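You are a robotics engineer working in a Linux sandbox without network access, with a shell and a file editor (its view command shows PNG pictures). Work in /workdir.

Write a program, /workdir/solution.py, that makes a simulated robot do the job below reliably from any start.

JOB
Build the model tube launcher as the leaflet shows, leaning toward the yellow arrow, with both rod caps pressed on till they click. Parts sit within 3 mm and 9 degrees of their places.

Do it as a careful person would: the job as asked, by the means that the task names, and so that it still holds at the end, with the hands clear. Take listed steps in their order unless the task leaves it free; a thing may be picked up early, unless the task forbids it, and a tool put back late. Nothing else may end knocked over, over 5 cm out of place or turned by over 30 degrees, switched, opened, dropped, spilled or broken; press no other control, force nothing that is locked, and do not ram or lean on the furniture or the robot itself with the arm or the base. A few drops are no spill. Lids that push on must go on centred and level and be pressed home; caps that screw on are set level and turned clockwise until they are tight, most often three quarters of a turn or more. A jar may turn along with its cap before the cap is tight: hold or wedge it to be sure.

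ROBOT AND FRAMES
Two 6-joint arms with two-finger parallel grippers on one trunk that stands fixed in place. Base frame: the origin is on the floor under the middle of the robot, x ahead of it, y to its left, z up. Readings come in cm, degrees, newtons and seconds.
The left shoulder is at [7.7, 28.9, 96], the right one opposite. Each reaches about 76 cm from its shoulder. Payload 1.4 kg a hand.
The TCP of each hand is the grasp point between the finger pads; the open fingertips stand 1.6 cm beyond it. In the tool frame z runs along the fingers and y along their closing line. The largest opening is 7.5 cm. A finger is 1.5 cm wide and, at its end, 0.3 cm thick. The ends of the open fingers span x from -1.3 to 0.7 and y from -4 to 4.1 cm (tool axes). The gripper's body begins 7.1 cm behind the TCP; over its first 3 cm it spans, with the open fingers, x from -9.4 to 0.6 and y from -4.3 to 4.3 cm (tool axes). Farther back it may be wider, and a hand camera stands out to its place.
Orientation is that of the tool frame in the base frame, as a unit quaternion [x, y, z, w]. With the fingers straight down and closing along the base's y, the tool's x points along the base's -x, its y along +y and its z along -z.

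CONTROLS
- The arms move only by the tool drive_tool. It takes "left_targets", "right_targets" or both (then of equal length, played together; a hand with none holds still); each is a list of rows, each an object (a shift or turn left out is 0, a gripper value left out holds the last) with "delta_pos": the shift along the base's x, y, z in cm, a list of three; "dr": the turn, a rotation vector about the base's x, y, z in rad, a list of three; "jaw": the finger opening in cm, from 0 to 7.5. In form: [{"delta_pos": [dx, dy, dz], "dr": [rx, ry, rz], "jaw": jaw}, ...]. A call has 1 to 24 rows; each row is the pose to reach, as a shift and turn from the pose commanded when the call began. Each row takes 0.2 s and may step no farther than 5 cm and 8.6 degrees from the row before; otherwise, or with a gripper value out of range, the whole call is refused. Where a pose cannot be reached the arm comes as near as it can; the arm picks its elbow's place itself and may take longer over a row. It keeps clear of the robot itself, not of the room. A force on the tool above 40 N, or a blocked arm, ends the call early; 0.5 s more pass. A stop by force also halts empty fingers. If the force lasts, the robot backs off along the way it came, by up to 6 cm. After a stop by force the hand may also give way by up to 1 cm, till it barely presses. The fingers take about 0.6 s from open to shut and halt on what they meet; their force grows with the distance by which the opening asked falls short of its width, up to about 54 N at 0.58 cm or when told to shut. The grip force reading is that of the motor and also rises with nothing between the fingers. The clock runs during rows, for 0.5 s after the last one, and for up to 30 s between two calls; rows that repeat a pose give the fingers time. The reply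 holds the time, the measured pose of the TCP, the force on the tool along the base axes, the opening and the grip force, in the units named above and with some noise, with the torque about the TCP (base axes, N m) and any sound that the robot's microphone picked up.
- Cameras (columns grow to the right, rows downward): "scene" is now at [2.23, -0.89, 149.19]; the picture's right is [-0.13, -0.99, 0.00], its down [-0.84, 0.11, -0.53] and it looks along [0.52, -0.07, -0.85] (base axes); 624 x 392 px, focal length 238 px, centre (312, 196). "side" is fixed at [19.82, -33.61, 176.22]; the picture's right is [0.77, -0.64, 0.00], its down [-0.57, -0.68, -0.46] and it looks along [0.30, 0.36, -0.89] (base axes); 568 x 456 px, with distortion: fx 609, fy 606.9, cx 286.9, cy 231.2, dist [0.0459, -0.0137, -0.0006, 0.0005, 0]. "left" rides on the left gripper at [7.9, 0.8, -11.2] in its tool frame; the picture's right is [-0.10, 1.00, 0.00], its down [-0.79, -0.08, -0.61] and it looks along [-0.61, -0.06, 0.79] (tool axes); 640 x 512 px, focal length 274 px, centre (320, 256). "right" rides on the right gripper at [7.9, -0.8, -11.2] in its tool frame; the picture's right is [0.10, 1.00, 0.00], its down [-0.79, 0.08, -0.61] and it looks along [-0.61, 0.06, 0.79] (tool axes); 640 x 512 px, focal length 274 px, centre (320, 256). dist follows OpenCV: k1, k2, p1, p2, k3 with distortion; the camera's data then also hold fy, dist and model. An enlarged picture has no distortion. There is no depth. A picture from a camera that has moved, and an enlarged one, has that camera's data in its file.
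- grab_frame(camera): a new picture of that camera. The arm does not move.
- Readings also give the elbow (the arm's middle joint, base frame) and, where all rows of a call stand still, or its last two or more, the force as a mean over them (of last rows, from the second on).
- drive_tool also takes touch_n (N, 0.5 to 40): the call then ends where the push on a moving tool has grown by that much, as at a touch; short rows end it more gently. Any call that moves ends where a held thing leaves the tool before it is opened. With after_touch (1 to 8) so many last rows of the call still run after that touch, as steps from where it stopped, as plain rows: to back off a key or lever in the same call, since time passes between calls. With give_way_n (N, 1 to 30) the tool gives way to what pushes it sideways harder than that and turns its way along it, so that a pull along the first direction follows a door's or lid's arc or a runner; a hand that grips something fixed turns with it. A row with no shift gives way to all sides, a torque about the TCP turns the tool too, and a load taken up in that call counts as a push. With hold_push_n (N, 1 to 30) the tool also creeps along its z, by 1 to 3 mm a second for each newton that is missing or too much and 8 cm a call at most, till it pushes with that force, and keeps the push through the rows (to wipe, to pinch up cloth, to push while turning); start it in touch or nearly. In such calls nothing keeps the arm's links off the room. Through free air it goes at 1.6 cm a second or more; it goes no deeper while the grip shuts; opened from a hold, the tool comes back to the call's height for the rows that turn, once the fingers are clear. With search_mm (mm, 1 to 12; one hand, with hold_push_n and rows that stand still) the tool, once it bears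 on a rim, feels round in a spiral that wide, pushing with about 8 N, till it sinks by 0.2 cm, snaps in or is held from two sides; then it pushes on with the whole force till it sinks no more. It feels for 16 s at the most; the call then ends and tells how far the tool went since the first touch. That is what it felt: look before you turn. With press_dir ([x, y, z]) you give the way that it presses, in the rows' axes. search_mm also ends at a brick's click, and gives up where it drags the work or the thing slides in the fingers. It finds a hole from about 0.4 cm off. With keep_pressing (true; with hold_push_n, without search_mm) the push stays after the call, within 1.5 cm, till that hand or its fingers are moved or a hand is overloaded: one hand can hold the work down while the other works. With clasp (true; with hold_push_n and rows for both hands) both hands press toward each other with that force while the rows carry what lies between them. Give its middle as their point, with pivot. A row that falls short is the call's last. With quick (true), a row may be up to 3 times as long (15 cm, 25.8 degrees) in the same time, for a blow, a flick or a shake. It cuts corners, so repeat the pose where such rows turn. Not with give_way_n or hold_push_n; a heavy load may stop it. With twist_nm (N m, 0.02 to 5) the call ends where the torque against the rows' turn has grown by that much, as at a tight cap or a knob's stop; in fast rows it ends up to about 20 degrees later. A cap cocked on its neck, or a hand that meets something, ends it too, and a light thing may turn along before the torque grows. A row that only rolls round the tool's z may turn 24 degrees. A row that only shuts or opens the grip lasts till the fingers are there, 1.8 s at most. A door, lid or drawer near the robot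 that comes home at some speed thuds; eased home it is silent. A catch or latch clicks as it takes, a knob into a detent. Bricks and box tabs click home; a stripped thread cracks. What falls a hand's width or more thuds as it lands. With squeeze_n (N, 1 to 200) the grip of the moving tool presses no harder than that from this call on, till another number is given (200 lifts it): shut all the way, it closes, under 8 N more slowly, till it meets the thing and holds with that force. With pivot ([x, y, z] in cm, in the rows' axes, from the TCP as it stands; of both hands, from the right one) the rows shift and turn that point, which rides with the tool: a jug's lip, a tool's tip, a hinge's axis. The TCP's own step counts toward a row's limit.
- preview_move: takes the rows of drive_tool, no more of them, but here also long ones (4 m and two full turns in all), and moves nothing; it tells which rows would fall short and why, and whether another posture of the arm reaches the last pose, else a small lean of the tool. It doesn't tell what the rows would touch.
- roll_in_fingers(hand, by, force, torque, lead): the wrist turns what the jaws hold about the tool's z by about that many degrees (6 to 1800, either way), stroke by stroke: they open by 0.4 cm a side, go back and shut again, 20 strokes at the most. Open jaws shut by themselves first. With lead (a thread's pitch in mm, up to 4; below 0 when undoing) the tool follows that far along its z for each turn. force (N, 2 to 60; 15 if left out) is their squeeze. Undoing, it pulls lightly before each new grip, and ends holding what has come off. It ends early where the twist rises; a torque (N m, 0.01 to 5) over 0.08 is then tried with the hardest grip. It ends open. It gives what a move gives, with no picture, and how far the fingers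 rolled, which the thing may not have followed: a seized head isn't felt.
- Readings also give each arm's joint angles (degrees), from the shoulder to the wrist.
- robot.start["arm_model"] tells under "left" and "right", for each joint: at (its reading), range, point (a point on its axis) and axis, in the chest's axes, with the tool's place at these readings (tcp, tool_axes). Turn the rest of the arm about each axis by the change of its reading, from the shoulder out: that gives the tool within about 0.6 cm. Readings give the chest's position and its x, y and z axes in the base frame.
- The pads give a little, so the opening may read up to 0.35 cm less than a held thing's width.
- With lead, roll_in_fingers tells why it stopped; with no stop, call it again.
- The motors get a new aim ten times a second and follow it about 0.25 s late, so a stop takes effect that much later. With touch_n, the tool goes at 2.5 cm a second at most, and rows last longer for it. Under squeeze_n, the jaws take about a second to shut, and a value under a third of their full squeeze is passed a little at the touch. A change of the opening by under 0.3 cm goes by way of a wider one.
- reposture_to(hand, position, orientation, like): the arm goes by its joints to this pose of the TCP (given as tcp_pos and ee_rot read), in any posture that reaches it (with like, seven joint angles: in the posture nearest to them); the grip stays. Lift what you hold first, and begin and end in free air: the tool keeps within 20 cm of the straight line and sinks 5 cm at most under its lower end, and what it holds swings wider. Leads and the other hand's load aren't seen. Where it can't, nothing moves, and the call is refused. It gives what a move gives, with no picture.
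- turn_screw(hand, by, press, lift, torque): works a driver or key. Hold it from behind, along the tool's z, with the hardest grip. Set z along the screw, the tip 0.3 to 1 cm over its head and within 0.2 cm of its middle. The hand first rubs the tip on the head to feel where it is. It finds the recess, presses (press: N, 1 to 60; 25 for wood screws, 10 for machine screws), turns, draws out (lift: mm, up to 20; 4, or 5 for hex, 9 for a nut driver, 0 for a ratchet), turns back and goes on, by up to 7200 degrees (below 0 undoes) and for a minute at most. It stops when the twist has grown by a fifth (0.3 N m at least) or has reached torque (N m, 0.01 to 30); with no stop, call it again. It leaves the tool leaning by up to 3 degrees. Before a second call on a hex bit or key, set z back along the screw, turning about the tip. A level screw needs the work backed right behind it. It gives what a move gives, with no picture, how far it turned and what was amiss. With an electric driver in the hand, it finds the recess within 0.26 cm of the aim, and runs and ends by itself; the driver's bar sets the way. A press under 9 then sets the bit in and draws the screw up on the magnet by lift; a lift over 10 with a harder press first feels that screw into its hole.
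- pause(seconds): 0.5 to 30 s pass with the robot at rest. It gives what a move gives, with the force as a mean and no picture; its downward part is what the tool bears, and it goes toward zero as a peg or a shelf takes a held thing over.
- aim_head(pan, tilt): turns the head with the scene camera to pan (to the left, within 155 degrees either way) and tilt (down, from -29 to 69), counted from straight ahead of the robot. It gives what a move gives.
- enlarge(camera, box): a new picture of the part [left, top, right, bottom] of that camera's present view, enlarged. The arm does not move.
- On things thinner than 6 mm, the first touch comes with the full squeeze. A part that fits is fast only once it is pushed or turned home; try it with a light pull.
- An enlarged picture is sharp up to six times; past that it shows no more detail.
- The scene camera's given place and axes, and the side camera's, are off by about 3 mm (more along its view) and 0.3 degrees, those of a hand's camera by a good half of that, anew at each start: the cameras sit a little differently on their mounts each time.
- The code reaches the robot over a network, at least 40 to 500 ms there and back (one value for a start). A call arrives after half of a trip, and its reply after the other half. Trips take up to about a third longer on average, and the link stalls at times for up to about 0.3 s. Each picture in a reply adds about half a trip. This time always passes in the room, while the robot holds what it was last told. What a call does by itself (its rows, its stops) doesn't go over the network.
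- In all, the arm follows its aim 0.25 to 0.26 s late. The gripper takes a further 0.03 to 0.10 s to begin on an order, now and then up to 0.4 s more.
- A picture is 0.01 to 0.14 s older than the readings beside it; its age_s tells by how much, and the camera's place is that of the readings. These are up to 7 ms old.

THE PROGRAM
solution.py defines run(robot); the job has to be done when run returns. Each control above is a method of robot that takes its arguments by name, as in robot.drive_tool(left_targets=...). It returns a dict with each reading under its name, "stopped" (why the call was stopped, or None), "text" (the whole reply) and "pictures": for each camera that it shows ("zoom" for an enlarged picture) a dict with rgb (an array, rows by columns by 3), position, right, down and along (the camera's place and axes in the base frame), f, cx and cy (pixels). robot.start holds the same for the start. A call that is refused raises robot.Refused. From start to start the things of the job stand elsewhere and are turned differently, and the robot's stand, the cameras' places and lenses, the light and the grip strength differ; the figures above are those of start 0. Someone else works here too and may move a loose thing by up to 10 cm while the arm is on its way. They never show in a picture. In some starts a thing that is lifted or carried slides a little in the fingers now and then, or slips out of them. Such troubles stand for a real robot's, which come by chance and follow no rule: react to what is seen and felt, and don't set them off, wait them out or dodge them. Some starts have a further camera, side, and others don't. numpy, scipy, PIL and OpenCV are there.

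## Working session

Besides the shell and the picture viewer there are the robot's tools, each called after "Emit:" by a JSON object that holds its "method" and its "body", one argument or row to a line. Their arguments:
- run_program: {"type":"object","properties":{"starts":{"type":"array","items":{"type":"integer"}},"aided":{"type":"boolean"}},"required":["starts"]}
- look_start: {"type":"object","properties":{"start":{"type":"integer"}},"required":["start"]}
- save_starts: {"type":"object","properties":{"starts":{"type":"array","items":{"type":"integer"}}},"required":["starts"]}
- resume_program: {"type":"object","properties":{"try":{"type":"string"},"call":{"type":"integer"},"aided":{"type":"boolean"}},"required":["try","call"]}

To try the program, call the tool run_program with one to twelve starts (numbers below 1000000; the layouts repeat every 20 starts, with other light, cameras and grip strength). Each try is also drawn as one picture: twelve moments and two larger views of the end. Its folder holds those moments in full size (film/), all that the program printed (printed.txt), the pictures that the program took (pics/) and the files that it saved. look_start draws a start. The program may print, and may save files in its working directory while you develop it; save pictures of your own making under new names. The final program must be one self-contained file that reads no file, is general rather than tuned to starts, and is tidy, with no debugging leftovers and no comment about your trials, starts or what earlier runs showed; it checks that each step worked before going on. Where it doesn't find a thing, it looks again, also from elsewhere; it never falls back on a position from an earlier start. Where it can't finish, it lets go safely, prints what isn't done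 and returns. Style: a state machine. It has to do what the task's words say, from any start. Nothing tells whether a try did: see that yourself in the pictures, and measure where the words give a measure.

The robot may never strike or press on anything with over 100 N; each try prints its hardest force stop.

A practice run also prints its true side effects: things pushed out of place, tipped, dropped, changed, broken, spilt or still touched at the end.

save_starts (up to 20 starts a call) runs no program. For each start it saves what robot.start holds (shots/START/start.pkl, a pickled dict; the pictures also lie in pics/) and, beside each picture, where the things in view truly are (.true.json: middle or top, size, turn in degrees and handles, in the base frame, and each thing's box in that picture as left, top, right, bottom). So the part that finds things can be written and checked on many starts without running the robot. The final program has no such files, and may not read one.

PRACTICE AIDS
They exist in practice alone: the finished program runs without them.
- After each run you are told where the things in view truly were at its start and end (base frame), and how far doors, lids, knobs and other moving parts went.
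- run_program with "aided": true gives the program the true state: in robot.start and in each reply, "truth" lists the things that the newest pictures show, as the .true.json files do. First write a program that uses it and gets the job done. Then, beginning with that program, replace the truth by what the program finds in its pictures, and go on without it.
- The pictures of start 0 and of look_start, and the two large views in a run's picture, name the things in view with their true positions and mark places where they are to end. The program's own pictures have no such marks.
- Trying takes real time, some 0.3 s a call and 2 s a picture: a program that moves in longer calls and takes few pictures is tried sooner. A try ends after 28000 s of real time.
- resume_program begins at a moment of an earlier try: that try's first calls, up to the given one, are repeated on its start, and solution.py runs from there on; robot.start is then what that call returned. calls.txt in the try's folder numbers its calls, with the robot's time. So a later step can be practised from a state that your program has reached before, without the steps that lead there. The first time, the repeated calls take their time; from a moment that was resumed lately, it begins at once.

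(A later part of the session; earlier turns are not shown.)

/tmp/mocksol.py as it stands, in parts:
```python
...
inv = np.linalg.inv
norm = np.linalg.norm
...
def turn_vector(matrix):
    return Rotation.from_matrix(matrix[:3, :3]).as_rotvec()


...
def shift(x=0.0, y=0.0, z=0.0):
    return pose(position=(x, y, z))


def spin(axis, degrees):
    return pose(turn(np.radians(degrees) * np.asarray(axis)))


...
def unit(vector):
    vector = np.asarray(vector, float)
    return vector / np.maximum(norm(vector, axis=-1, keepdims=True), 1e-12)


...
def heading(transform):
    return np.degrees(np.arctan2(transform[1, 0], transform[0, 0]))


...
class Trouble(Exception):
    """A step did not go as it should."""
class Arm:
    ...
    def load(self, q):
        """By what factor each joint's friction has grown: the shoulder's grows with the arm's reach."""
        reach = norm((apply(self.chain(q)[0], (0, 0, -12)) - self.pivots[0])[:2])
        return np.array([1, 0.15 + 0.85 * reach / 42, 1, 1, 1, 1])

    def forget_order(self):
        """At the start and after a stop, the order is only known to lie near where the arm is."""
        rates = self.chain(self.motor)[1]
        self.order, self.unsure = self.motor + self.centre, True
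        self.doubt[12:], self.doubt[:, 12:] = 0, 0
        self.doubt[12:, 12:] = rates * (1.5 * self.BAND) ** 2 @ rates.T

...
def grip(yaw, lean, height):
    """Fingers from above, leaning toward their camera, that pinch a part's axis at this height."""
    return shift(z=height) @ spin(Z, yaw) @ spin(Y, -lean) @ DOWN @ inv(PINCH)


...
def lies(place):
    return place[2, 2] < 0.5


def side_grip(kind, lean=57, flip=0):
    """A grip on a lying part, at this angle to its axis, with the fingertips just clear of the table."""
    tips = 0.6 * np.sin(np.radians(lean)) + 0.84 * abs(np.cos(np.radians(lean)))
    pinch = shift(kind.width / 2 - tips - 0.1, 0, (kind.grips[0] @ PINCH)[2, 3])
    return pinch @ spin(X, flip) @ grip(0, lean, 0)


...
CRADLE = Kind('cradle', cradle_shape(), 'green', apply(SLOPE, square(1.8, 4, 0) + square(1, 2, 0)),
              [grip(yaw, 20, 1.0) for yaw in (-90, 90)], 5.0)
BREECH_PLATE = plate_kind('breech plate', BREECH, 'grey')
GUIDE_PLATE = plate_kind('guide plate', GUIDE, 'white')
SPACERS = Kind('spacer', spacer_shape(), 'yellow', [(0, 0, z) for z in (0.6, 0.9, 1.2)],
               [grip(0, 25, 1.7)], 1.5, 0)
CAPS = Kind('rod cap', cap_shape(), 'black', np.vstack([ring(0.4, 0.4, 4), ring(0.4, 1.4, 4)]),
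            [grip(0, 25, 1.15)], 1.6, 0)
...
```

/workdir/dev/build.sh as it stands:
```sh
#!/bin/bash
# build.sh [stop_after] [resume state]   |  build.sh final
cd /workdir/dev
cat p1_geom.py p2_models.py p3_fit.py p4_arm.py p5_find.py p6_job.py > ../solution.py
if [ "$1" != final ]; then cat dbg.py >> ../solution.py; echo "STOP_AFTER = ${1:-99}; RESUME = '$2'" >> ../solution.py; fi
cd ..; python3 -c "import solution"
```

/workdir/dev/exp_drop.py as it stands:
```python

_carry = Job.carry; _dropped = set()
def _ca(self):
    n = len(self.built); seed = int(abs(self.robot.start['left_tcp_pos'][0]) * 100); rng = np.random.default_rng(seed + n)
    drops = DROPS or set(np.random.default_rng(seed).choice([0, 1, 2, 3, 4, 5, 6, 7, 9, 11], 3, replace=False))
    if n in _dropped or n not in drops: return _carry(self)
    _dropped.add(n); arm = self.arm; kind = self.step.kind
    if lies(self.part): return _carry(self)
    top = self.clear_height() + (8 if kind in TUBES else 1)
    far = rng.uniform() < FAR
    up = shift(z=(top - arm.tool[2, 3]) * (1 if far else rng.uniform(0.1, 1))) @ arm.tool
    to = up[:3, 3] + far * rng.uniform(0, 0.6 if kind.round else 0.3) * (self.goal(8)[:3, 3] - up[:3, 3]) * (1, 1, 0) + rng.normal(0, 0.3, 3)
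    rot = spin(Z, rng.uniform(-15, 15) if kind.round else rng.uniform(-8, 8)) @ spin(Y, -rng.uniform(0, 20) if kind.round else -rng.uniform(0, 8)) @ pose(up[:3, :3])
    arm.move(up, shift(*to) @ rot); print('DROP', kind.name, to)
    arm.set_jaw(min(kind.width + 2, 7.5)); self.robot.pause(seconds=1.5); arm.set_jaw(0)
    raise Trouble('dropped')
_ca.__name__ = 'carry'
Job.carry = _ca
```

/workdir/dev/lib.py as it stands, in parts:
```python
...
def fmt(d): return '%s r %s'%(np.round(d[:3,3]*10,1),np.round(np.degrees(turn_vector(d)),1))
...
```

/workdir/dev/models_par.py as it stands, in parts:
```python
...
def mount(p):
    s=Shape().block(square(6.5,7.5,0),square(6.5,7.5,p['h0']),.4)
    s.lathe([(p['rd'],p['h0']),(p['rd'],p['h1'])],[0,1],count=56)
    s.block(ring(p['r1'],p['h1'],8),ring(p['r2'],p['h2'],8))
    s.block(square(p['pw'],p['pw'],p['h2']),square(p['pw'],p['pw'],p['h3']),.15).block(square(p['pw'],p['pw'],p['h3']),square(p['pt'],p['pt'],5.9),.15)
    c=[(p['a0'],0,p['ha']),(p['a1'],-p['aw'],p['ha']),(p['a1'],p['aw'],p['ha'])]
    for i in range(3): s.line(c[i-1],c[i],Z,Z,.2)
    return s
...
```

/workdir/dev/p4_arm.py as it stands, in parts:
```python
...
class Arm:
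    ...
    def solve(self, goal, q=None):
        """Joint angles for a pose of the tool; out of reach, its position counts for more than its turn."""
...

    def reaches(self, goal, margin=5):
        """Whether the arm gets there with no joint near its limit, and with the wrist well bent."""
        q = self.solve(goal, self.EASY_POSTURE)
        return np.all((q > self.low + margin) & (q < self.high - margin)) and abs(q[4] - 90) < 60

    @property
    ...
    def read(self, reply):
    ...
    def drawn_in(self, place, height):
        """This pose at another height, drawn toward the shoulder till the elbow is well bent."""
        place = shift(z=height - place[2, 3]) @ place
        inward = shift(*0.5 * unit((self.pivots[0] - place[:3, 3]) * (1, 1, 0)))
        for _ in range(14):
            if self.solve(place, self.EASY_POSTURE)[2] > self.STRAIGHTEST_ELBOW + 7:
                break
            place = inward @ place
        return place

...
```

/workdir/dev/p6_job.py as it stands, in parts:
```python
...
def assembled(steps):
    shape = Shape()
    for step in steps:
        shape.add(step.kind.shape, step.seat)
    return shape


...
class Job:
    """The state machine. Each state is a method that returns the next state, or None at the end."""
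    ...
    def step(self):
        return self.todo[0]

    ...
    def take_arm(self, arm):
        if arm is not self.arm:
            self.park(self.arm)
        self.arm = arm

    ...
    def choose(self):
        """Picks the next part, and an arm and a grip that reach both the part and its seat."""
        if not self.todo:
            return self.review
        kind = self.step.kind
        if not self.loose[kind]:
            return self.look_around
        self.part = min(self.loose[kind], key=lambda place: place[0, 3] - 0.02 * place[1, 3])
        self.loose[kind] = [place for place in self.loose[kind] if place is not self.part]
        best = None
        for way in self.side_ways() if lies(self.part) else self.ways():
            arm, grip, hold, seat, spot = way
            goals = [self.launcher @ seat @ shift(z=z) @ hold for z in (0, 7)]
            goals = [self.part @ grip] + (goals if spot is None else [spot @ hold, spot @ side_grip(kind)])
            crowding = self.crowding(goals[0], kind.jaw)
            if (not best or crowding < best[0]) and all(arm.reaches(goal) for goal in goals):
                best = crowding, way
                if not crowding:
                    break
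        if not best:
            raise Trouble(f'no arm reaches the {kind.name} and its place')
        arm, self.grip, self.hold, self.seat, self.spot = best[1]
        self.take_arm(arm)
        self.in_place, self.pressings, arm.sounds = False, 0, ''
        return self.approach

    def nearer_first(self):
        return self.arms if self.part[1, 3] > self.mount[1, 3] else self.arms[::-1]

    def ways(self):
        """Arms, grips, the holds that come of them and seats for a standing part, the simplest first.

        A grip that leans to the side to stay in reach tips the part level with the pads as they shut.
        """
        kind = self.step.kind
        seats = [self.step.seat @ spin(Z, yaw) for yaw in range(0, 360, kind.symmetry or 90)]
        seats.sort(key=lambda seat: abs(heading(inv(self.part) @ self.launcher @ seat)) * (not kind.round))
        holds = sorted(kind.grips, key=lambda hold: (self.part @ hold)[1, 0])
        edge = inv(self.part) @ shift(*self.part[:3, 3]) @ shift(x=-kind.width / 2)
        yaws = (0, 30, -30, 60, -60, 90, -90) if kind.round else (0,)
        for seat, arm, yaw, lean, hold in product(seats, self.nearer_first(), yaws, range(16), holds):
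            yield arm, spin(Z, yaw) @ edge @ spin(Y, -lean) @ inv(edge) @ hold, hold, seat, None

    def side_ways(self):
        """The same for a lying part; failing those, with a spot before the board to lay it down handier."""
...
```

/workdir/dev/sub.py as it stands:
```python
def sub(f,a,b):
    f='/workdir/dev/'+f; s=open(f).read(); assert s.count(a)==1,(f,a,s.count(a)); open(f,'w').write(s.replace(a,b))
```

```bash
cd /workdir/dev; python3 - <<'E'
from sub import sub
sub('p6_job.py', "shift(z=z) @ hold for z in (0, 7)]", "shift(z=z) @ hold for z in (0, self.step.mouths[0] + 1)]")
sub('p6_job.py', "yaws, range(16), holds)", "yaws, range(21), holds)")
sub('exp_drop.py', "    raise Trouble('dropped')", "    arm.forget_order(); arm.order = arm.order + rng.choice([-1, 1], 6) * arm.BAND\n    raise Trouble('dropped')")
E
cat > t_way5.py <<'E'
from lib import *
import time
# every saved stand: does each part find a way, also with the shoulders 1.5 cm farther back?
for run in sorted(glob.glob('/workdir/runs/036*')+glob.glob('/workdir/runs/025*')+glob.glob('/workdir/runs/019*')):
    S=pickle.load(open(sorted(glob.glob(run+'/state*.pkl'))[0],'rb'))
    class R: start=S['start']; Refused=Exception
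    out=''
    for back in (0,1.5):
        j=Job(R); j.mount=shift(48.5,3,74.8); j.launcher=j.mount@shift(z=4.5); j.rack=shift(55,-16.8,74.8); at=lambda x,y,z=74.8: shift(x,y,z)
        j.loose={CRADLE:[at(60.5,22)],BREECH_PLATE:[at(51.9,22)],GUIDE_PLATE:[at(43.1,22)],SPACERS:[at(44,-10),at(44,-15.5)],CAPS:[at(44,-21),at(44,-26.5)],
          RED_TUBE:[at(52,-12,75.1),at(58,-12,75.1),at(58,-16.8,75.1)],BLUE_TUBE:[at(52,-16.8,75.1),at(52,-21.6,75.1),at(58,-21.6,75.1)]}
        for a,d in zip(j.arms,S['arms']): a.offset=d['offset']; a.origin=d['origin']-back*X
        j.take_arm=lambda a: setattr(j,'arm',a)
        out+=' | '
        while j.todo:
            try:
                j.choose(); r=np.degrees(turn_vector(j.grip@inv(j.hold))); s=heading(inv(j.step.seat)@j.seat)
                out+=j.arm.side[0]+('%d/%d/%d'%(round(-r[1]),round(r[2]),round(s)) if norm(r)>.5 or abs(s)>1 else '')+' '
            except Trouble: out+='XXX '
            j.built.append(j.todo.pop(0)); j.stack=assembled(j.built)
    print(run[-11:],j.arms[0].pivots[0].round(1),out)
E
python3 t_way5.py
```

```text
019_start27 [ 6.  30.  91.9]  | l7/0/0 l r r l r r r r r r r r  | l10/0/0 l r r l r r r r r r r r 
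019_start28 [ 6.  30.  91.9]  | l6/0/0 l r r l r r r r r r r r  | l9/0/0 l r r l r r r r r r r r 
019_start29 [ 6.  30.  91.9]  | l8/0/0 l r r l r r r r r r r r  | l11/0/0 l r r l r r r r r r r r 
019_start30 [ 6.  30.  91.9]  | l5/0/0 l r r l r r r r r r r r  | l8/0/0 l r r l r r r r r r r r 
019_start31 [ 6.  30.  91.9]  | l6/0/0 l r r l r r r r r r r r  | l9/0/0 l r r l r r r r r r r r 
019_start32 [ 6.  30.  91.9]  | l6/0/0 l r r l r r r r r r r r  | l10/0/0 l r r l r r r r r r r r 
019_start33 [ 6.  30.  91.9]  | l10/0/0 l r r l r r r r r r r r  | XXX l r r l r r r r r r r r 
019_start34 [ 6.  30.  91.9]  | l9/0/0 l r r l r r r r r r r r  | l12/0/0 l r r l r r r r r r r r 
019_start35 [ 6.  30.  91.9]  | l11/0/0 l r r l r r r r r r r r  | XXX l r r l r r r r r r r r 
019_start36 [ 6.  30.  91.9]  | l6/0/0 l r r l r r r r r r r r  | l10/0/0 l r r l r r r r r r r r 
019_start37 [ 6.  30.  91.9]  | l6/0/0 l r r l r r r r r r r r  | l9/0/0 l r r l r r r r r r r r 
019_start39 [ 6.  30.  91.9]  | l4/0/0 l r r l r r r r r r r r  | l7/0/0 l r r l r r r r r r r r 
025_start38 [ 6.  30.  91.9]  | l5/0/0 l r r l r r r r r r r r  | l8/0/0 l r r l r r r r r r r r 
025_start40 [ 6.  30.  91.9]  | l5/0/0 l r r l r r r r r r r r  | l8/0/0 l r r l r r r r r r r r 
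025_start41 [ 6.  30.  91.9]  | l10/0/0 l r r l r r r r r r r r  | XXX l r r l r r r r r r r r 
025_start42 [ 6.  30.  91.9]  | l8/0/0 l r r l r r r r r r r r  | l11/0/0 l r r l r r r r r r r r 
025_start43 [ 6.  30.  91.9]  | l7/0/0 l r r l r r r r r r r r  | l10/0/0 l r r l r r r r r r r r 
025_start44 [ 6.  30.  91.9]  | l9/0/0 l r r l r r r r r r r r  | XXX l r r l r r r r r r r r 
025_start45 [ 6.  30.  91.9]  | l6/0/0 l r r l r r r r r r r r  | l9/0/0 l r r l r r r r r r r r 
025_start46 [ 6.  30.  91.9]  | l10/0/0 l r r l r r r r r r r r  | XXX l r r l r r r r r r r r 
025_start47 [ 6.  30.  91.9]  | l7/0/0 l r r l r r r r r r r r  | l10/0/0 l r r l r r r r r r r r 
025_start48 [ 6.  30.  91.9]  | l6/0/0 l r r l r r r r r r r r  | l9/0/0 l r r l r r r r r r r r 
036_start38 [ 6.  30.  91.9]  | l5/0/0 l r r l r r r r r r r r  | l9/0/0 l r r l r r r r r r r r 
036_start40 [ 6.  30.  91.9]  | l5/0/0 l r r l r r r r r r r r  | l8/0/0 l r r l r r r r r r r r 
036_start45 [ 6.  30.  91.9]  | l6/0/0 l r r l r r r r r r r r  | l9/0/0 l r r l r r r r r r r r 
036_start48 [ 6.  30.  91.9]  | l6/0/0 l r r l r r r r r r r r  | l10/0/0 l r r l r r r r r r r r 
036_start50 [ 6.  30.  91.9]  | l3/0/0 l r r l r r r r r r r r  | l6/0/0 l r r l r r r r r r r r 
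036_start53 [ 6.  30.  91.9]  | l9/0/0 l r r l r r r r r r r r  | l12/0/0 l r r l r r r r r r r r 
036_start55 [ 6.  30.  91.9]  | l10/0/0 l r r l r r r r r r r r  | XXX l r r l r r r r r r r r 
036_start56 [ 6.  30.  91.9]  | l5/0/0 l r r l r r r r r r r r  | l8/0/0 l r r l r r r r r r r r 
```

```bash
cd /workdir/dev; python3 - <<'E'
from sub import sub
sub('p4_arm.py', '''    def reaches(self, goal, margin=5):
        """Whether the arm gets there with no joint near its limit, and with the wrist well bent."""
        q = self.solve(goal, self.EASY_POSTURE)
        return np.all((q > self.low + margin) & (q < self.high - margin)) and abs(q[4] - 90) < 60
''', '''    def inward(self, place, cm):
        """This pose, shifted toward the shoulder."""
        return shift(*cm * unit((self.pivots[0] - place[:3, 3]) * (1, 1, 0))) @ place

    def reaches(self, goal, short=0):
        """Whether the arm gets this near with no joint close to its limit, and with the wrist well bent."""
        q = self.solve(self.inward(goal, short), self.EASY_POSTURE)
        return np.all((q > self.low + 5) & (q < self.high - 5)) and abs(q[4] - 90) < 60
''')
sub('p4_arm.py', '''        inward = shift(*0.5 * unit((self.pivots[0] - place[:3, 3]) * (1, 1, 0)))
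''', '')
sub('p4_arm.py', "            place = inward @ place\n", "            place = self.inward(place, 0.5)\n")
old = open('p6_job.py').read()
a = old.index("        best = None\n        for way in self.side_ways()"); b = old.index("    def nearer_first")
sub('p6_job.py', old[a:b], '''        way = self.handiest_way(0) or self.handiest_way(2)
        if not way:
            raise Trouble(f'no arm reaches the {kind.name} and its place')
        arm, self.grip, self.hold, self.seat, self.spot = way
        self.take_arm(arm)
        self.in_place, self.pressings, arm.sounds = False, 0, ''
        return self.approach

    def handiest_way(self, short):
        """The least crowded way that is in reach, but for so many cm, which the hand makes up by leaning."""
        kind, best, least = self.step.kind, None, np.inf
        for way in self.side_ways() if lies(self.part) else self.ways():
            arm, grip, hold, seat, spot = way
            goals = [self.launcher @ seat @ shift(z=z) @ hold for z in (0, self.step.mouths[0] + 1)]
            goals = [self.part @ grip] + (goals if spot is None else [spot @ hold, spot @ side_grip(kind)])
            crowding = self.crowding(goals[0], kind.jaw)
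            if crowding < least and all(arm.reaches(goal, short) for goal in goals):
                best, least = way, crowding
                if not crowding:
                    break
        return best

''')
E
grep -n "reaches(" p?_*.py; python3 t_way5.py | grep -E "start(33|35|41|44|46|55)"
```

```text
p4_arm.py:86:    def reaches(self, goal, short=0):
p6_job.py:316:            if crowding < least and all(arm.reaches(goal, short) for goal in goals):
p6_job.py:546:        hold = next(hold for hold in holds if arm.reaches(self.launcher @ plate @ hold))
019_start33 [ 6.  30.  91.9]  | l10/0/0 l r r l r r r r r r r r  | l8/0/0 l r r l r r r r r r r r 
019_start35 [ 6.  30.  91.9]  | l11/0/0 l r r l r r r r r r r r  | l10/0/0 l r r l r r r r r r r r 
025_start41 [ 6.  30.  91.9]  | l10/0/0 l r r l r r r r r r r r  | l9/0/0 l r r l r r r r r r r r 
025_start44 [ 6.  30.  91.9]  | l9/0/0 l r r l r r r r r r r r  | l8/0/0 l r r l r r r r r r r r 
025_start46 [ 6.  30.  91.9]  | l10/0/0 l r r l r r r r r r r r  | l9/0/0 l r r l r r r r r r r r 
036_start55 [ 6.  30.  91.9]  | l10/0/0 l r r l r r r r r r r r  | l8/0/0 l r r l r r r r r r r r 
```

```bash
cd /workdir/dev; python3 - <<'E'
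from sub import sub
sub('p6_job.py', "hold = next(hold for hold in holds if arm.reaches(self.launcher @ plate @ hold))", "hold = max(holds, key=lambda hold: arm.reaches(self.launcher @ plate @ hold))")
E
grep -n "next(" p?_*.py; python3 mock.py 0 | tail -4 | cut -c1-200; ./build.sh 99; cat exp_drop.py >> ../solution.py; echo "DROPS = (); FAR = 0.3" >> ../solution.py; cd ..; python3 -c "import solution"; ls runs | tail -3
```

```text
p4_arm.py:168:        reason = reply['stopped'] or next((name for name in reply if 'out of reach' in name), None)
p6_job.py:257:        self.rack = next(map(upright, self.find(RACK, pictures)), self.rack)
blue tube right [ 58. -22.  75.] q [10. 43. 80. 27. 95.  9.] seat q [ 50.  24. 110.   3. 129.  34.] 197 106 1852
Done. The cradle is 0.0 degrees off the arrow.
210 110 1996 {'left': array([-37.,  -9.,  39.,  19.,  71., -83.]), 'right': array([-42., -18.,  45.,   1.,  81., -55.])} {'left': array([ 41.,  68., 111.,  81.,  94.,  33.]), 'right': array([ 61.,  50
[[29.0, -47.0, 99.0], [31.9, -37.1, 98.5], [34.7, -27.7, 97.9], [36.4, -21.9, 97.6], [38.7, -14.2, 97.2], [40.5, -7.9, 96.9], [41.8, -3.5, 96.6], [42.5, -1.0, 96.5], [42.6, -0.6, 96.5], [42.6, -0.6, 9
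036_start53
036_start55
036_start56
```

Emit:
{"method": "run_program", "body": {
  "starts": [55,56,50,52]
}}

```text
start 55: the program ran to its end; ended at 1049 s after 482 calls; force stops 0; side effects: none; picture: runs/037_start55/film.png
truly, at the start (base frame, cm): launcher cradle middle [59.6, 22.0, 78.4], turned -90.0 degrees; breech plate middle [51.9, 22.0, 75.5], turned -90.0 degrees; spacer middle [44.0, -10.0, 76.1], turned -90.0 degrees; spacer middle [44.0, -15.5, 76.1], turned -90.0 degrees; guide plate middle [43.1, 22.0, 75.3], turned -90.0 degrees; red launch tube middle [58.0, -12.0, 80.3], turned -90.0 degrees; blue launch tube middle [58.0, -21.6, 80.3], turned -90.0 degrees; red launch tube middle [58.0, -16.8, 80.3], turned -90.0 degrees; blue launch tube middle [52.0, -16.8, 80.3], turned -90.0 degrees; red launch tube middle [52.0, -12.0, 80.3], turned -90.0 degrees; blue launch tube middle [52.0, -21.6, 80.3], turned -90.0 degrees; rod cap middle [44.0, -21.0, 75.6], turned -90.0 degrees; rod cap middle [44.0, -26.5, 75.6], turned -90.0 degrees; launcher mount middle [48.5, 3.0, 77.7], turned -90.0 degrees; launcher board middle [51.5, 3.0, 75.5], turned -90.0 degrees; teal t-shirt middle [44.8, -40.5, 76.2], its own corners (two of the hem, then the upper outer ends) [[49.9, -38.2, 74.3], [44.4, -41.1, 74.2], [41.6, -34.3, 74.1], [49.2, -52.0, 74.1]], the middle of its top edge [40.3, -44.0, 74.2], 22% lying open
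truly, at the end (base frame, cm): launcher cradle middle [47.7, 3.0, 82.9], turned -89.0 degrees; breech plate middle [48.2, 3.0, 82.3], turned -89.0 degrees; spacer middle [47.3, 8.6, 84.1], turned -86.0 degrees; spacer middle [47.5, -2.6, 84.1], turned -91.0 degrees; guide plate middle [46.6, 3.0, 85.7], turned -89.0 degrees; red launch tube middle [47.4, 6.0, 87.3], turned -89.0 degrees; blue launch tube middle [44.7, 0.0, 86.1], turned -89.0 degrees; red launch tube middle [47.5, 0.0, 87.3], turned -89.0 degrees; blue launch tube middle [47.4, 3.0, 87.3], turned -89.0 degrees; red launch tube middle [44.7, 3.0, 86.1], turned -31.0 degrees; blue launch tube middle [44.6, 6.0, 86.1], turned -90.0 degrees; rod cap middle [46.0, 8.6, 87.1], turned -91.0 degrees; rod cap middle [46.2, -2.6, 87.1], turned -89.0 degrees; teal t-shirt middle [44.8, -40.5, 76.2], its own corners (two of the hem, then the upper outer ends) [[49.9, -38.2, 74.3], [44.4, -41.1, 74.2], [41.6, -34.3, 74.1], [49.2, -52.0, 74.1]], the middle of its top edge [40.3, -44.0, 74.2], 22% lying open; orange t-shirt middle [46.7, 46.5, 76.5], its own corners (two of the hem, then the upper outer ends) [[45.2, 42.7, 74.2], [50.2, 46.7, 77.9], [57.4, 48.7, 75.8], [36.2, 41.3, 74.1]], the middle of its top edge [52.0, 58.4, 74.5], 22% lying open
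Trouble: dropped
Trouble: the cradle is not in its place
Trouble: dropped
Trouble: the red tube is not in its place
Done. The cradle is 0.8 degrees off the arrow.

start 56: the program ran to its end; ended at 887 s after 418 calls; force stops 0; side effects: none; picture: runs/037_start56/film.png
truly, at the start (base frame, cm): launcher cradle middle [59.6, 22.0, 78.4], turned -90.0 degrees; breech plate middle [51.9, 22.0, 75.5], turned -90.0 degrees; spacer middle [44.0, -10.0, 76.1], turned -90.0 degrees; spacer middle [44.0, -15.5, 76.1], turned -90.0 degrees; guide plate middle [43.1, 22.0, 75.3], turned -90.0 degrees; red launch tube middle [58.0, -12.0, 80.3], turned -90.0 degrees; blue launch tube middle [58.0, -21.6, 80.3], turned -90.0 degrees; red launch tube middle [58.0, -16.8, 80.3], turned -90.0 degrees; blue launch tube middle [52.0, -16.8, 80.3], turned -90.0 degrees; red launch tube middle [52.0, -12.0, 80.3], turned -90.0 degrees; blue launch tube middle [52.0, -21.6, 80.3], turned -90.0 degrees; rod cap middle [44.0, -21.0, 75.6], turned -90.0 degrees; rod cap middle [44.0, -26.5, 75.6], turned -90.0 degrees; launcher mount middle [48.5, 3.0, 77.7], turned -90.0 degrees; launcher board middle [51.5, 3.0, 75.5], turned -90.0 degrees; teal t-shirt middle [44.8, -40.5, 76.2], its own corners (two of the hem, then the upper outer ends) [[49.9, -38.2, 74.3], [44.4, -41.1, 74.2], [41.6, -34.3, 74.1], [49.2, -52.0, 74.1]], the middle of its top edge [40.3, -44.0, 74.2], 22% lying open
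truly, at the end (base frame, cm): launcher cradle middle [47.7, 3.0, 82.9], turned -90.0 degrees; breech plate middle [48.2, 3.0, 82.3], turned -90.0 degrees; spacer middle [47.4, 8.6, 84.1], turned -92.0 degrees; spacer middle [47.3, -2.6, 84.1], turned -86.0 degrees; guide plate middle [46.6, 3.0, 85.7], turned -90.0 degrees; red launch tube middle [47.4, 0.0, 87.3], turned -90.0 degrees; blue launch tube middle [44.7, 0.0, 86.1], turned -87.0 degrees; red launch tube middle [44.7, 3.0, 86.1], turned -89.0 degrees; blue launch tube middle [47.4, 3.0, 87.3], turned -90.0 degrees; red launch tube middle [47.4, 6.0, 87.3], turned -91.0 degrees; blue launch tube middle [44.7, 6.0, 86.1], turned -89.0 degrees; rod cap middle [46.1, 8.6, 87.1], turned -91.0 degrees; rod cap middle [46.0, -2.6, 87.1], turned -97.0 degrees; teal t-shirt middle [44.8, -40.5, 76.2], its own corners (two of the hem, then the upper outer ends) [[49.9, -38.2, 74.3], [44.4, -41.1, 74.2], [41.6, -34.3, 74.1], [49.2, -52.0, 74.1]], the middle of its top edge [40.3, -44.0, 74.2], 22% lying open; orange t-shirt middle [46.7, 46.5, 76.5], its own corners (two of the hem, then the upper outer ends) [[45.2, 42.7, 74.2], [50.2, 46.7, 77.9], [57.4, 48.7, 75.8], [36.2, 41.3, 74.1]], the middle of its top edge [52.0, 58.4, 74.5], 22% lying open
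Trouble: dropped
Trouble: the cradle is not in its place
Trouble: dropped
Trouble: the guide plate is not in its place
Trouble: dropped
Trouble: the rod cap is not in its place
Done. The cradle is 0.6 degrees off the arrow.

start 50: the program ran to its end; ended at 380 s after 123 calls; force stops 0; side effects: none; picture: runs/037_start50/film.png
truly, at the start (base frame, cm): launcher cradle middle [59.6, 22.0, 78.4], turned -90.0 degrees; breech plate middle [51.9, 22.0, 75.5], turned -90.0 degrees; spacer middle [44.0, -10.0, 76.1], turned -90.0 degrees; spacer middle [44.0, -15.5, 76.1], turned -90.0 degrees; guide plate middle [43.1, 22.0, 75.3], turned -90.0 degrees; red launch tube middle [58.0, -12.0, 80.3], turned -90.0 degrees; blue launch tube middle [58.0, -21.6, 80.3], turned -90.0 degrees; red launch tube middle [58.0, -16.8, 80.3], turned -90.0 degrees; blue launch tube middle [52.0, -16.8, 80.3], turned -90.0 degrees; red launch tube middle [52.0, -12.0, 80.3], turned -90.0 degrees; blue launch tube middle [52.0, -21.6, 80.3], turned -90.0 degrees; rod cap middle [44.0, -21.0, 75.6], turned -90.0 degrees; rod cap middle [44.0, -26.5, 75.6], turned -90.0 degrees; teal t-shirt middle [44.8, -40.5, 76.2], its own corners (two of the hem, then the upper outer ends) [[49.9, -38.2, 74.3], [44.4, -41.1, 74.2], [41.6, -34.3, 74.1], [49.2, -52.0, 74.1]], the middle of its top edge [40.3, -44.0, 74.2], 22% lying open; launcher mount middle [48.5, 3.0, 77.7], turned -90.0 degrees; launcher board middle [51.5, 3.0, 75.5], turned -90.0 degrees
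truly, at the end (base frame, cm): launcher cradle middle [56.9, 17.7, 78.4], turned -89.0 degrees; breech plate middle [52.0, 21.9, 75.5], turned -90.0 degrees; spacer middle [44.0, -10.0, 76.1], turned -90.0 degrees; spacer middle [44.0, -15.5, 76.1], turned -90.0 degrees; guide plate middle [43.1, 22.0, 75.3], turned -90.0 degrees; red launch tube middle [58.0, -12.0, 80.3], turned -90.0 degrees; blue launch tube middle [58.0, -21.6, 80.3], turned -90.0 degrees; red launch tube middle [58.0, -16.8, 80.3], turned -90.0 degrees; blue launch tube middle [52.0, -16.8, 80.3], turned -90.0 degrees; red launch tube middle [52.0, -12.0, 80.3], turned -90.0 degrees; blue launch tube middle [52.0, -21.6, 80.3], turned -90.0 degrees; rod cap middle [44.0, -21.0, 75.6], turned -90.0 degrees; rod cap middle [44.0, -26.5, 75.6], turned -90.0 degrees; teal t-shirt middle [44.8, -40.5, 76.2], its own corners (two of the hem, then the upper outer ends) [[49.9, -38.2, 74.3], [44.4, -41.1, 74.2], [41.6, -34.3, 74.1], [49.2, -52.0, 74.1]], the middle of its top edge [40.3, -44.0, 74.2], 22% lying open; orange t-shirt middle [46.7, 46.5, 76.5], its own corners (two of the hem, then the upper outer ends) [[45.2, 42.7, 74.2], [50.2, 46.7, 77.9], [57.4, 48.7, 75.8], [36.2, 41.3, 74.1]], the middle of its top edge [52.0, 58.4, 74.5], 22% lying open
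Trouble: dropped
Trouble: the cradle is not in its place
Trouble: the fingers do not get round the cradle
Trouble: the fingers do not get round the cradle
Trouble: the fingers do not get round the cradle
Trouble: the fingers do not get round the cradle
Trouble: the fingers do not get round the cradle
Trouble: the fingers do not get round the cradle
Not done: cradle, breech plate, spacer, spacer, guide plate, rod cap, rod cap, red tube, blue tube, red tube, blue tube,

start 52: the program ran to its end; ended at 794 s after 265 calls; force stops 0; side effects: none; picture: runs/037_start52/film.png
truly, at the start (base frame, cm): launcher cradle middle [59.6, 22.0, 78.4], turned -90.0 degrees; breech plate middle [51.9, 22.0, 75.5], turned -90.0 degrees; spacer middle [44.0, -10.0, 76.1], turned -90.0 degrees; spacer middle [44.0, -15.5, 76.1], turned -90.0 degrees; guide plate middle [43.1, 22.0, 75.3], turned -90.0 degrees; red launch tube middle [58.0, -12.0, 80.3], turned -90.0 degrees; blue launch tube middle [58.0, -21.6, 80.3], turned -90.0 degrees; red launch tube middle [58.0, -16.8, 80.3], turned -90.0 degrees; blue launch tube middle [52.0, -16.8, 80.3], turned -90.0 degrees; red launch tube middle [52.0, -12.0, 80.3], turned -90.0 degrees; blue launch tube middle [52.0, -21.6, 80.3], turned -90.0 degrees; rod cap middle [44.0, -21.0, 75.6], turned -90.0 degrees; rod cap middle [44.0, -26.5, 75.6], turned -90.0 degrees; launcher mount middle [48.5, 3.0, 77.7], turned -90.0 degrees; teal t-shirt middle [44.8, -40.5, 76.2], its own corners (two of the hem, then the upper outer ends) [[49.9, -38.2, 74.3], [44.4, -41.1, 74.2], [41.6, -34.3, 74.1], [49.2, -52.0, 74.1]], the middle of its top edge [40.3, -44.0, 74.2], 22% lying open; launcher board middle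 [51.5, 3.0, 75.5], turned -90.0 degrees
truly, at the end (base frame, cm): launcher cradle middle [62.8, 17.1, 78.2], turned -85.0 degrees; breech plate middle [51.8, 22.0, 75.5], turned -91.0 degrees; spacer middle [44.0, -10.0, 76.1], turned -90.0 degrees; spacer middle [44.0, -15.5, 76.1], turned -90.0 degrees; guide plate middle [43.1, 22.0, 75.3], turned -90.0 degrees; red launch tube middle [58.0, -12.0, 80.3], turned -90.0 degrees; blue launch tube middle [58.0, -21.6, 80.3], turned -90.0 degrees; red launch tube middle [58.0, -16.8, 80.3], turned -90.0 degrees; blue launch tube middle [52.0, -16.8, 80.3], turned -90.0 degrees; red launch tube middle [52.0, -12.0, 80.3], turned -90.0 degrees; blue launch tube middle [52.0, -21.6, 80.3], turned -90.0 degrees; rod cap middle [44.0, -21.0, 75.6], turned -90.0 degrees; rod cap middle [44.0, -26.5, 75.6], turned -90.0 degrees; teal t-shirt middle [44.8, -40.5, 76.2], its own corners (two of the hem, then the upper outer ends) [[49.9, -38.2, 74.3], [44.4, -41.1, 74.2], [41.6, -34.3, 74.1], [49.2, -52.0, 74.1]], the middle of its top edge [40.3, -44.0, 74.2], 22% lying open; orange t-shirt middle [46.7, 46.5, 76.5], its own corners (two of the hem, then the upper outer ends) [[45.2, 42.7, 74.2], [50.2, 46.7, 77.9], [57.4, 48.7, 75.8], [36.2, 41.3, 74.1]], the middle of its top edge [52.0, 58.4, 74.5], 22% lying open
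Trouble: dropped
Trouble: the cradle is not in its place
Trouble: no cradle is to be seen
Trouble: no cradle is to be seen
Trouble: no cradle is to be seen
Trouble: no cradle is to be seen
Trouble: no cradle is to be seen
Trouble: no cradle is to be seen
Not done: cradle, breech plate, spacer, spacer, guide plate, rod cap, rod cap, red tube, blue tube, red tube, blue tube,
```

```bash
cd /workdir/dev; python3 - <<'E'
from sub import sub
sub('p6_job.py', '''        A grip that leans to the side to stay in reach tips the part level with the pads as they shut.
        """''', '''        A grip that leans to the side to stay in reach tips the part level with the pads as they shut;
        one that is off centre, to get a finger into a narrow gap, pushes the part to their middle.
        """''')
sub('p6_job.py', '''        for seat, arm, yaw, lean, hold in product(seats, self.nearer_first(), yaws, range(21), holds):
            yield arm, spin(Z, yaw) @ edge @ spin(Y, -lean) @ inv(edge) @ hold, hold, seat, None
''', '''        asides = [0] if kind.round else np.array([0, 0.25, -0.25, 0.44, -0.44]) * (kind.jaw - kind.width)
        for aside, seat, arm, yaw, lean, hold in product(asides, seats, self.nearer_first(), yaws, range(21), holds):
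            yield arm, spin(Z, yaw) @ edge @ spin(Y, -lean) @ inv(edge) @ hold @ shift(y=aside), hold, seat, None
''')
E
grep -n "choose\|Trouble\|DROP" ../runs/037_start50/log.txt | head -8; cat > t_way6.py <<'E'
from lib import *
import time
run='/workdir/runs/037_start50'
S=pickle.load(open(sorted(glob.glob(run+'/state*.pkl'))[1],'rb'))
class R: start=S['start']; Refused=Exception
j=Job(R); j.mount,j.launcher,j.rack=S['mount'],S['launcher'],S['rack']
for a,d in zip(j.arms,S['arms']): vars(a).update(d)
kinds = {k.name: k for k in globals().copy().values() if isinstance(k, Kind)}
j.loose = {kinds[k]: v for k, v in S['loose'].items()}
j.take_arm=lambda a: setattr(j,'arm',a)
t=time.time(); j.choose(); print(S['calls'],time.time()-t,j.part[:3,3],j.loose[BREECH_PLATE][0][:3,3],j.arm.side,fmt(j.grip@inv(j.hold)),j.crowding(j.part@j.grip,7.5))
E
python3 t_way6.py; python3 t_way5.py | head -3
```

```text
6:#24 choose cradle t=64 
10:DROP cradle [ 58.40  18.87  87.96]
12:Trouble: dropped
16:Trouble: the cradle is not in its place
20:#47 choose cradle t=131 
23:Trouble: the fingers do not get round the cradle
27:#60 choose cradle t=171 
30:Trouble: the fingers do not get round the cradle
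47 0.9262504577636719 [58.12 17.8  74.61] [52.27 22.13 74.6 ] left [11.   0.   0.6] r [-0. -1. -0.] 7
019_start27 [ 6.  30.  91.9]  | l7/0/0 l r r l r r r r r r r r  | l10/0/0 l r r l r r r r r r r r 
019_start28 [ 6.  30.  91.9]  | l6/0/0 l r r l r r r r r r r r  | l9/0/0 l r r l r r r r r r r r 
019_start29 [ 6.  30.  91.9]  | l8/0/0 l r r l r r r r r r r r  | l11/0/0 l r r l r r r r r r r r 
```

```bash
cd /workdir/dev; ./build.sh 2 /workdir/runs/037_start50/state047.pkl
```

```text
(no output)
```

Emit:
{"method": "resume_program", "body": {
  "try": "037_start50",
  "call": 47
}}

```text
start 50: the program ran to its end; ended at 270 s after 63 calls; force stops 0; side effects: none; picture: runs/038_start50/film.png
truly, at the start (base frame, cm): launcher cradle middle [59.6, 22.0, 78.4], turned -90.0 degrees; breech plate middle [51.9, 22.0, 75.5], turned -90.0 degrees; spacer middle [44.0, -10.0, 76.1], turned -90.0 degrees; spacer middle [44.0, -15.5, 76.1], turned -90.0 degrees; guide plate middle [43.1, 22.0, 75.3], turned -90.0 degrees; red launch tube middle [58.0, -12.0, 80.3], turned -90.0 degrees; blue launch tube middle [58.0, -21.6, 80.3], turned -90.0 degrees; red launch tube middle [58.0, -16.8, 80.3], turned -90.0 degrees; blue launch tube middle [52.0, -16.8, 80.3], turned -90.0 degrees; red launch tube middle [52.0, -12.0, 80.3], turned -90.0 degrees; blue launch tube middle [52.0, -21.6, 80.3], turned -90.0 degrees; rod cap middle [44.0, -21.0, 75.6], turned -90.0 degrees; rod cap middle [44.0, -26.5, 75.6], turned -90.0 degrees; teal t-shirt middle [44.8, -40.5, 76.2], its own corners (two of the hem, then the upper outer ends) [[49.9, -38.2, 74.3], [44.4, -41.1, 74.2], [41.6, -34.3, 74.1], [49.2, -52.0, 74.1]], the middle of its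 top edge [40.3, -44.0, 74.2], 22% lying open; launcher mount middle [48.5, 3.0, 77.7], turned -90.0 degrees; launcher board middle [51.5, 3.0, 75.5], turned -90.0 degrees
truly, at the end (base frame, cm): launcher cradle middle [47.7, 2.9, 82.9], turned -90.0 degrees; breech plate middle [48.2, 3.0, 82.3], turned -90.0 degrees; spacer middle [44.0, -10.0, 76.1], turned -90.0 degrees; spacer middle [44.0, -15.5, 76.1], turned -90.0 degrees; guide plate middle [43.1, 22.0, 75.3], turned -90.0 degrees; red launch tube middle [58.0, -12.0, 80.3], turned -90.0 degrees; blue launch tube middle [58.0, -21.6, 80.3], turned -90.0 degrees; red launch tube middle [58.0, -16.8, 80.3], turned -90.0 degrees; blue launch tube middle [52.0, -16.8, 80.3], turned -90.0 degrees; red launch tube middle [52.0, -12.0, 80.3], turned -90.0 degrees; blue launch tube middle [52.0, -21.6, 80.3], turned -90.0 degrees; rod cap middle [44.0, -21.0, 75.6], turned -90.0 degrees; rod cap middle [44.0, -26.5, 75.6], turned -90.0 degrees; launcher mount middle [48.5, 3.0, 77.7], turned -90.0 degrees; launcher board middle [51.5, 3.0, 75.5], turned -90.0 degrees; teal t-shirt middle [44.8, -40.5, 76.2], its own corners (two of the hem, then the upper outer ends) [[49.9, -38.2, 74.3], [44.4, -41.1, 74.2], [41.6, -34.3, 74.1], [49.2, -52.0, 74.1]], the middle of its top edge [40.3, -44.0, 74.2], 22% lying open
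Trouble: the fingers do not get round the cradle
```

```bash
cd /workdir; cut -c1-160 runs/038_start50/log.txt | head -40; cat dev/p1_geom.py | head -40; python3 -m pyflakes solution.py 2>&1 | head -3
```

```text
#48 choose cradle t=133 
  #51 see -15.3 -0.6 -47.3 r -0.5 0.2 -0.2  (0.95/350 3.6 -1.5 -0.2 r -0.1 0.1 0)
  #53 see -2.1 -4.3 -10.8 r 1.3 0.5 -0.2  (0.97/314 0.7 -0.7 -1.2 r -0.2 -0.2 0)
Trouble: the fingers do not get round the cradle
#57 recover cradle t=156 open 7.50
#57 survey 
   loose {'guide plate': [[43.4, 22.1, 74.6, 0]], 'cradle': [[58.1, 17.8, 74.6, 0]], 'breech plate': [[52.3, 22.1, 74.6, 0]], 'spacer': [[44.3, -15.3, 74.5, 0],
#61 choose cradle t=165 
  #64 see -15.8 -0.3 -51.7 r -0.7 0 0.2  (0.96/352 3.0 -2.9 -0.8 r -0.1 0.0 -0.1)
  #66 see -4.7 1.3 -9.5 r -0.4 -0.3 0.3  (0.98/313 -0.3 0.6 -0.4 r 0.0 0 0.1)
#69 carry open 4.94
  #71 obs 1.7 0.2 39.5 r -0.3 0.6 -0.7  (0.94/253 0 0.1 1.9 r 0 0.4 -0.2) (0.98/163 -0.8 -1.4 -0.1 r 0.1 -0.1 -0.2)
  #73 obs 0.8 -1.9 16.4 r -0.2 0 -0.4  (0.94/255 0 0 0 r 0 0.0 0) (0.96/173 0.5 1.0 0 r 0.0 0.0 0.1)
  #75 obs -0.4 -1.0 15.0 r 0 0.2 -0.3  (0.96/259 0 0 0 r 0 0.0 0.0) (0.92/171 0.6 0 1.2 r 0.0 -0.1 0)
  #77 obs 0 -0.3 9.9 r 0.1 -0.1 -0.1  (0.93/252 0 0 0.0 r 0 0 0) (0.92/166 -0.6 0.1 -1.4 r 0 0.1 0.0)
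  #79 obs 0.3 -0.2 0.3 r -0.1 -0.2 0.1  (0.95/256 0 0 0 r 0.0 0 0.0) (0.93/171 0.3 0.3 -0.3 r 0 0 -0.1)
  #82 check  (0.99/153 -0.2 0.1 1.8 r 0.0 0 0.0) (0.98/360 0.3 -0.2 0.3 r 0.0 0.0 0.2) 
#82 choose breech plate t=216 
  #85 see -10.7 4.5 -35.5 r -0.9 -0.1 -2.1  (0.98/321 -2.9 0.4 -2.4 r -0.1 -0.1 -2.2)
  #87 see -3.2 1.5 -10.5 r -0.2 -0.1 0.0  (0.99/323 -0.3 0 -0.2 r 0.0 0.0 0)
#90 carry open 5.50
  #93 obs 0.7 -0.7 85.7 r -0.4 0.4 -0.7  (0.98/296 0 0.2 -1.1 r 0.2 0.1 -0.3) (0.98/189 -0.9 -1.1 -0.5 r 0.1 0 0.0)
  #95 obs -3.0 -1.1 65.7 r -0.6 0.3 -0.3  (0.95/288 0 0 0 r 0 0.1 0) (0.98/148 1.6 2.2 -0.2 r 0.1 0 0.3)
  #97 obs -0.5 -0.1 65.0 r -0.2 0.2 -0.1  (0.97/294 0 0 0 r 0.0 0 0.0) (0.99/147 -0.1 0 -0.5 r 0.1 0.1 0)
  #99 obs 0.8 1.0 59.5 r -0.1 -0.5 0  (0.98/297 0 0 0.1 r 0 0.0 0) (0.98/131 0 -0.3 -0.1 r 0.1 0.2 -0.2)
  #101 obs -0.6 0.7 56.4 r 0.1 0.1 0.0  (0.98/297 0 0 0 r 0.0 0 0.0) (0.99/129 -0.7 -0.3 0.1 r -0.1 -0.2 -0.2)
  #103 obs -0.6 0.4 35.9 r 0.1 0.0 0  (0.99/284 0 0 0 r 0 0.0 0.0) (0.92/148 -0.1 -0.6 0.1 r -0.2 -0.1 -0.2)
  #105 obs 0.2 -0.7 16.6 r -0.1 -0.1 -0.1  (0.99/279 0 0 0.0 r 0 0.0 0) (0.89/160 0.8 0.1 0.1 r 0 0 0.0)
  #107 obs -0.5 0.5 0.8 r -0.3 -0.1 0  (0.99/266 0 0 0 r 0.0 -0.1 0.0) (0.98/140 0.1 0.1 -0.6 r 0.2 0.0 0.0)
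  #110 check  (0.92/166 -0.1 0.4 1.4 r -0.1 0.2 -0.2) (1.00/316 -0.3 0.3 0.1 r -0.1 -0.1 0.1) 
#110 choose spacer t=269 
left offset [ 3.96 -0.34 -0.92] [ 1.87  0.32 -0.75] eye [  8.10   0.66 -11.51] fr [ 0.05 -0.44 -0.12 -0.21  0.15 -0.06] [ 0.35  1.80  1.02  1.32  1.15  0.83]
right offset [ 0.92 -0.85  1.52] [ 0.80 -0.34 -0.47] eye [  7.92  -0.78 -11.31] fr [ 0.00 -0.37 -0.18 -0.16  0.02  0.01] [ 0.37  2.00  1.09  1.22  0.96  0.74]
"""Builds the model tube launcher with two arms, guided by the head and hand cameras.

Every part has a small solid model whose edges are fitted to the pictures. The arms'
own readings are only good to some millimetres and degrees, so each grasp and each
fit is aimed by where the hand's camera sees the part and its place.
Lengths are in cm, angles in degrees unless a rotation vector is meant.
"""
from itertools import chain, product

import cv2
import numpy as np
from scipy.spatial import ConvexHull
from scipy.spatial.transform import Rotation

inv = np.linalg.inv
norm = np.linalg.norm
X, Y, Z = np.eye(3)


# ---------------------------------------------------------------- poses

def turn(vector):
    """Rotation matrix of a rotation vector (rad)."""
    return cv2.Rodrigues(np.asarray(vector, float))[0]


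def turn_vector(matrix):
    return Rotation.from_matrix(matrix[:3, :3]).as_rotvec()


def pose(rotation=np.eye(3), position=(0, 0, 0)):
    out = np.eye(4)
    out[:3, :3] = rotation
    out[:3, 3] = position
    return out


def shift(x=0.0, y=0.0, z=0.0):
    return pose(position=(x, y, z))
python3.13: No module named pyflakes
```

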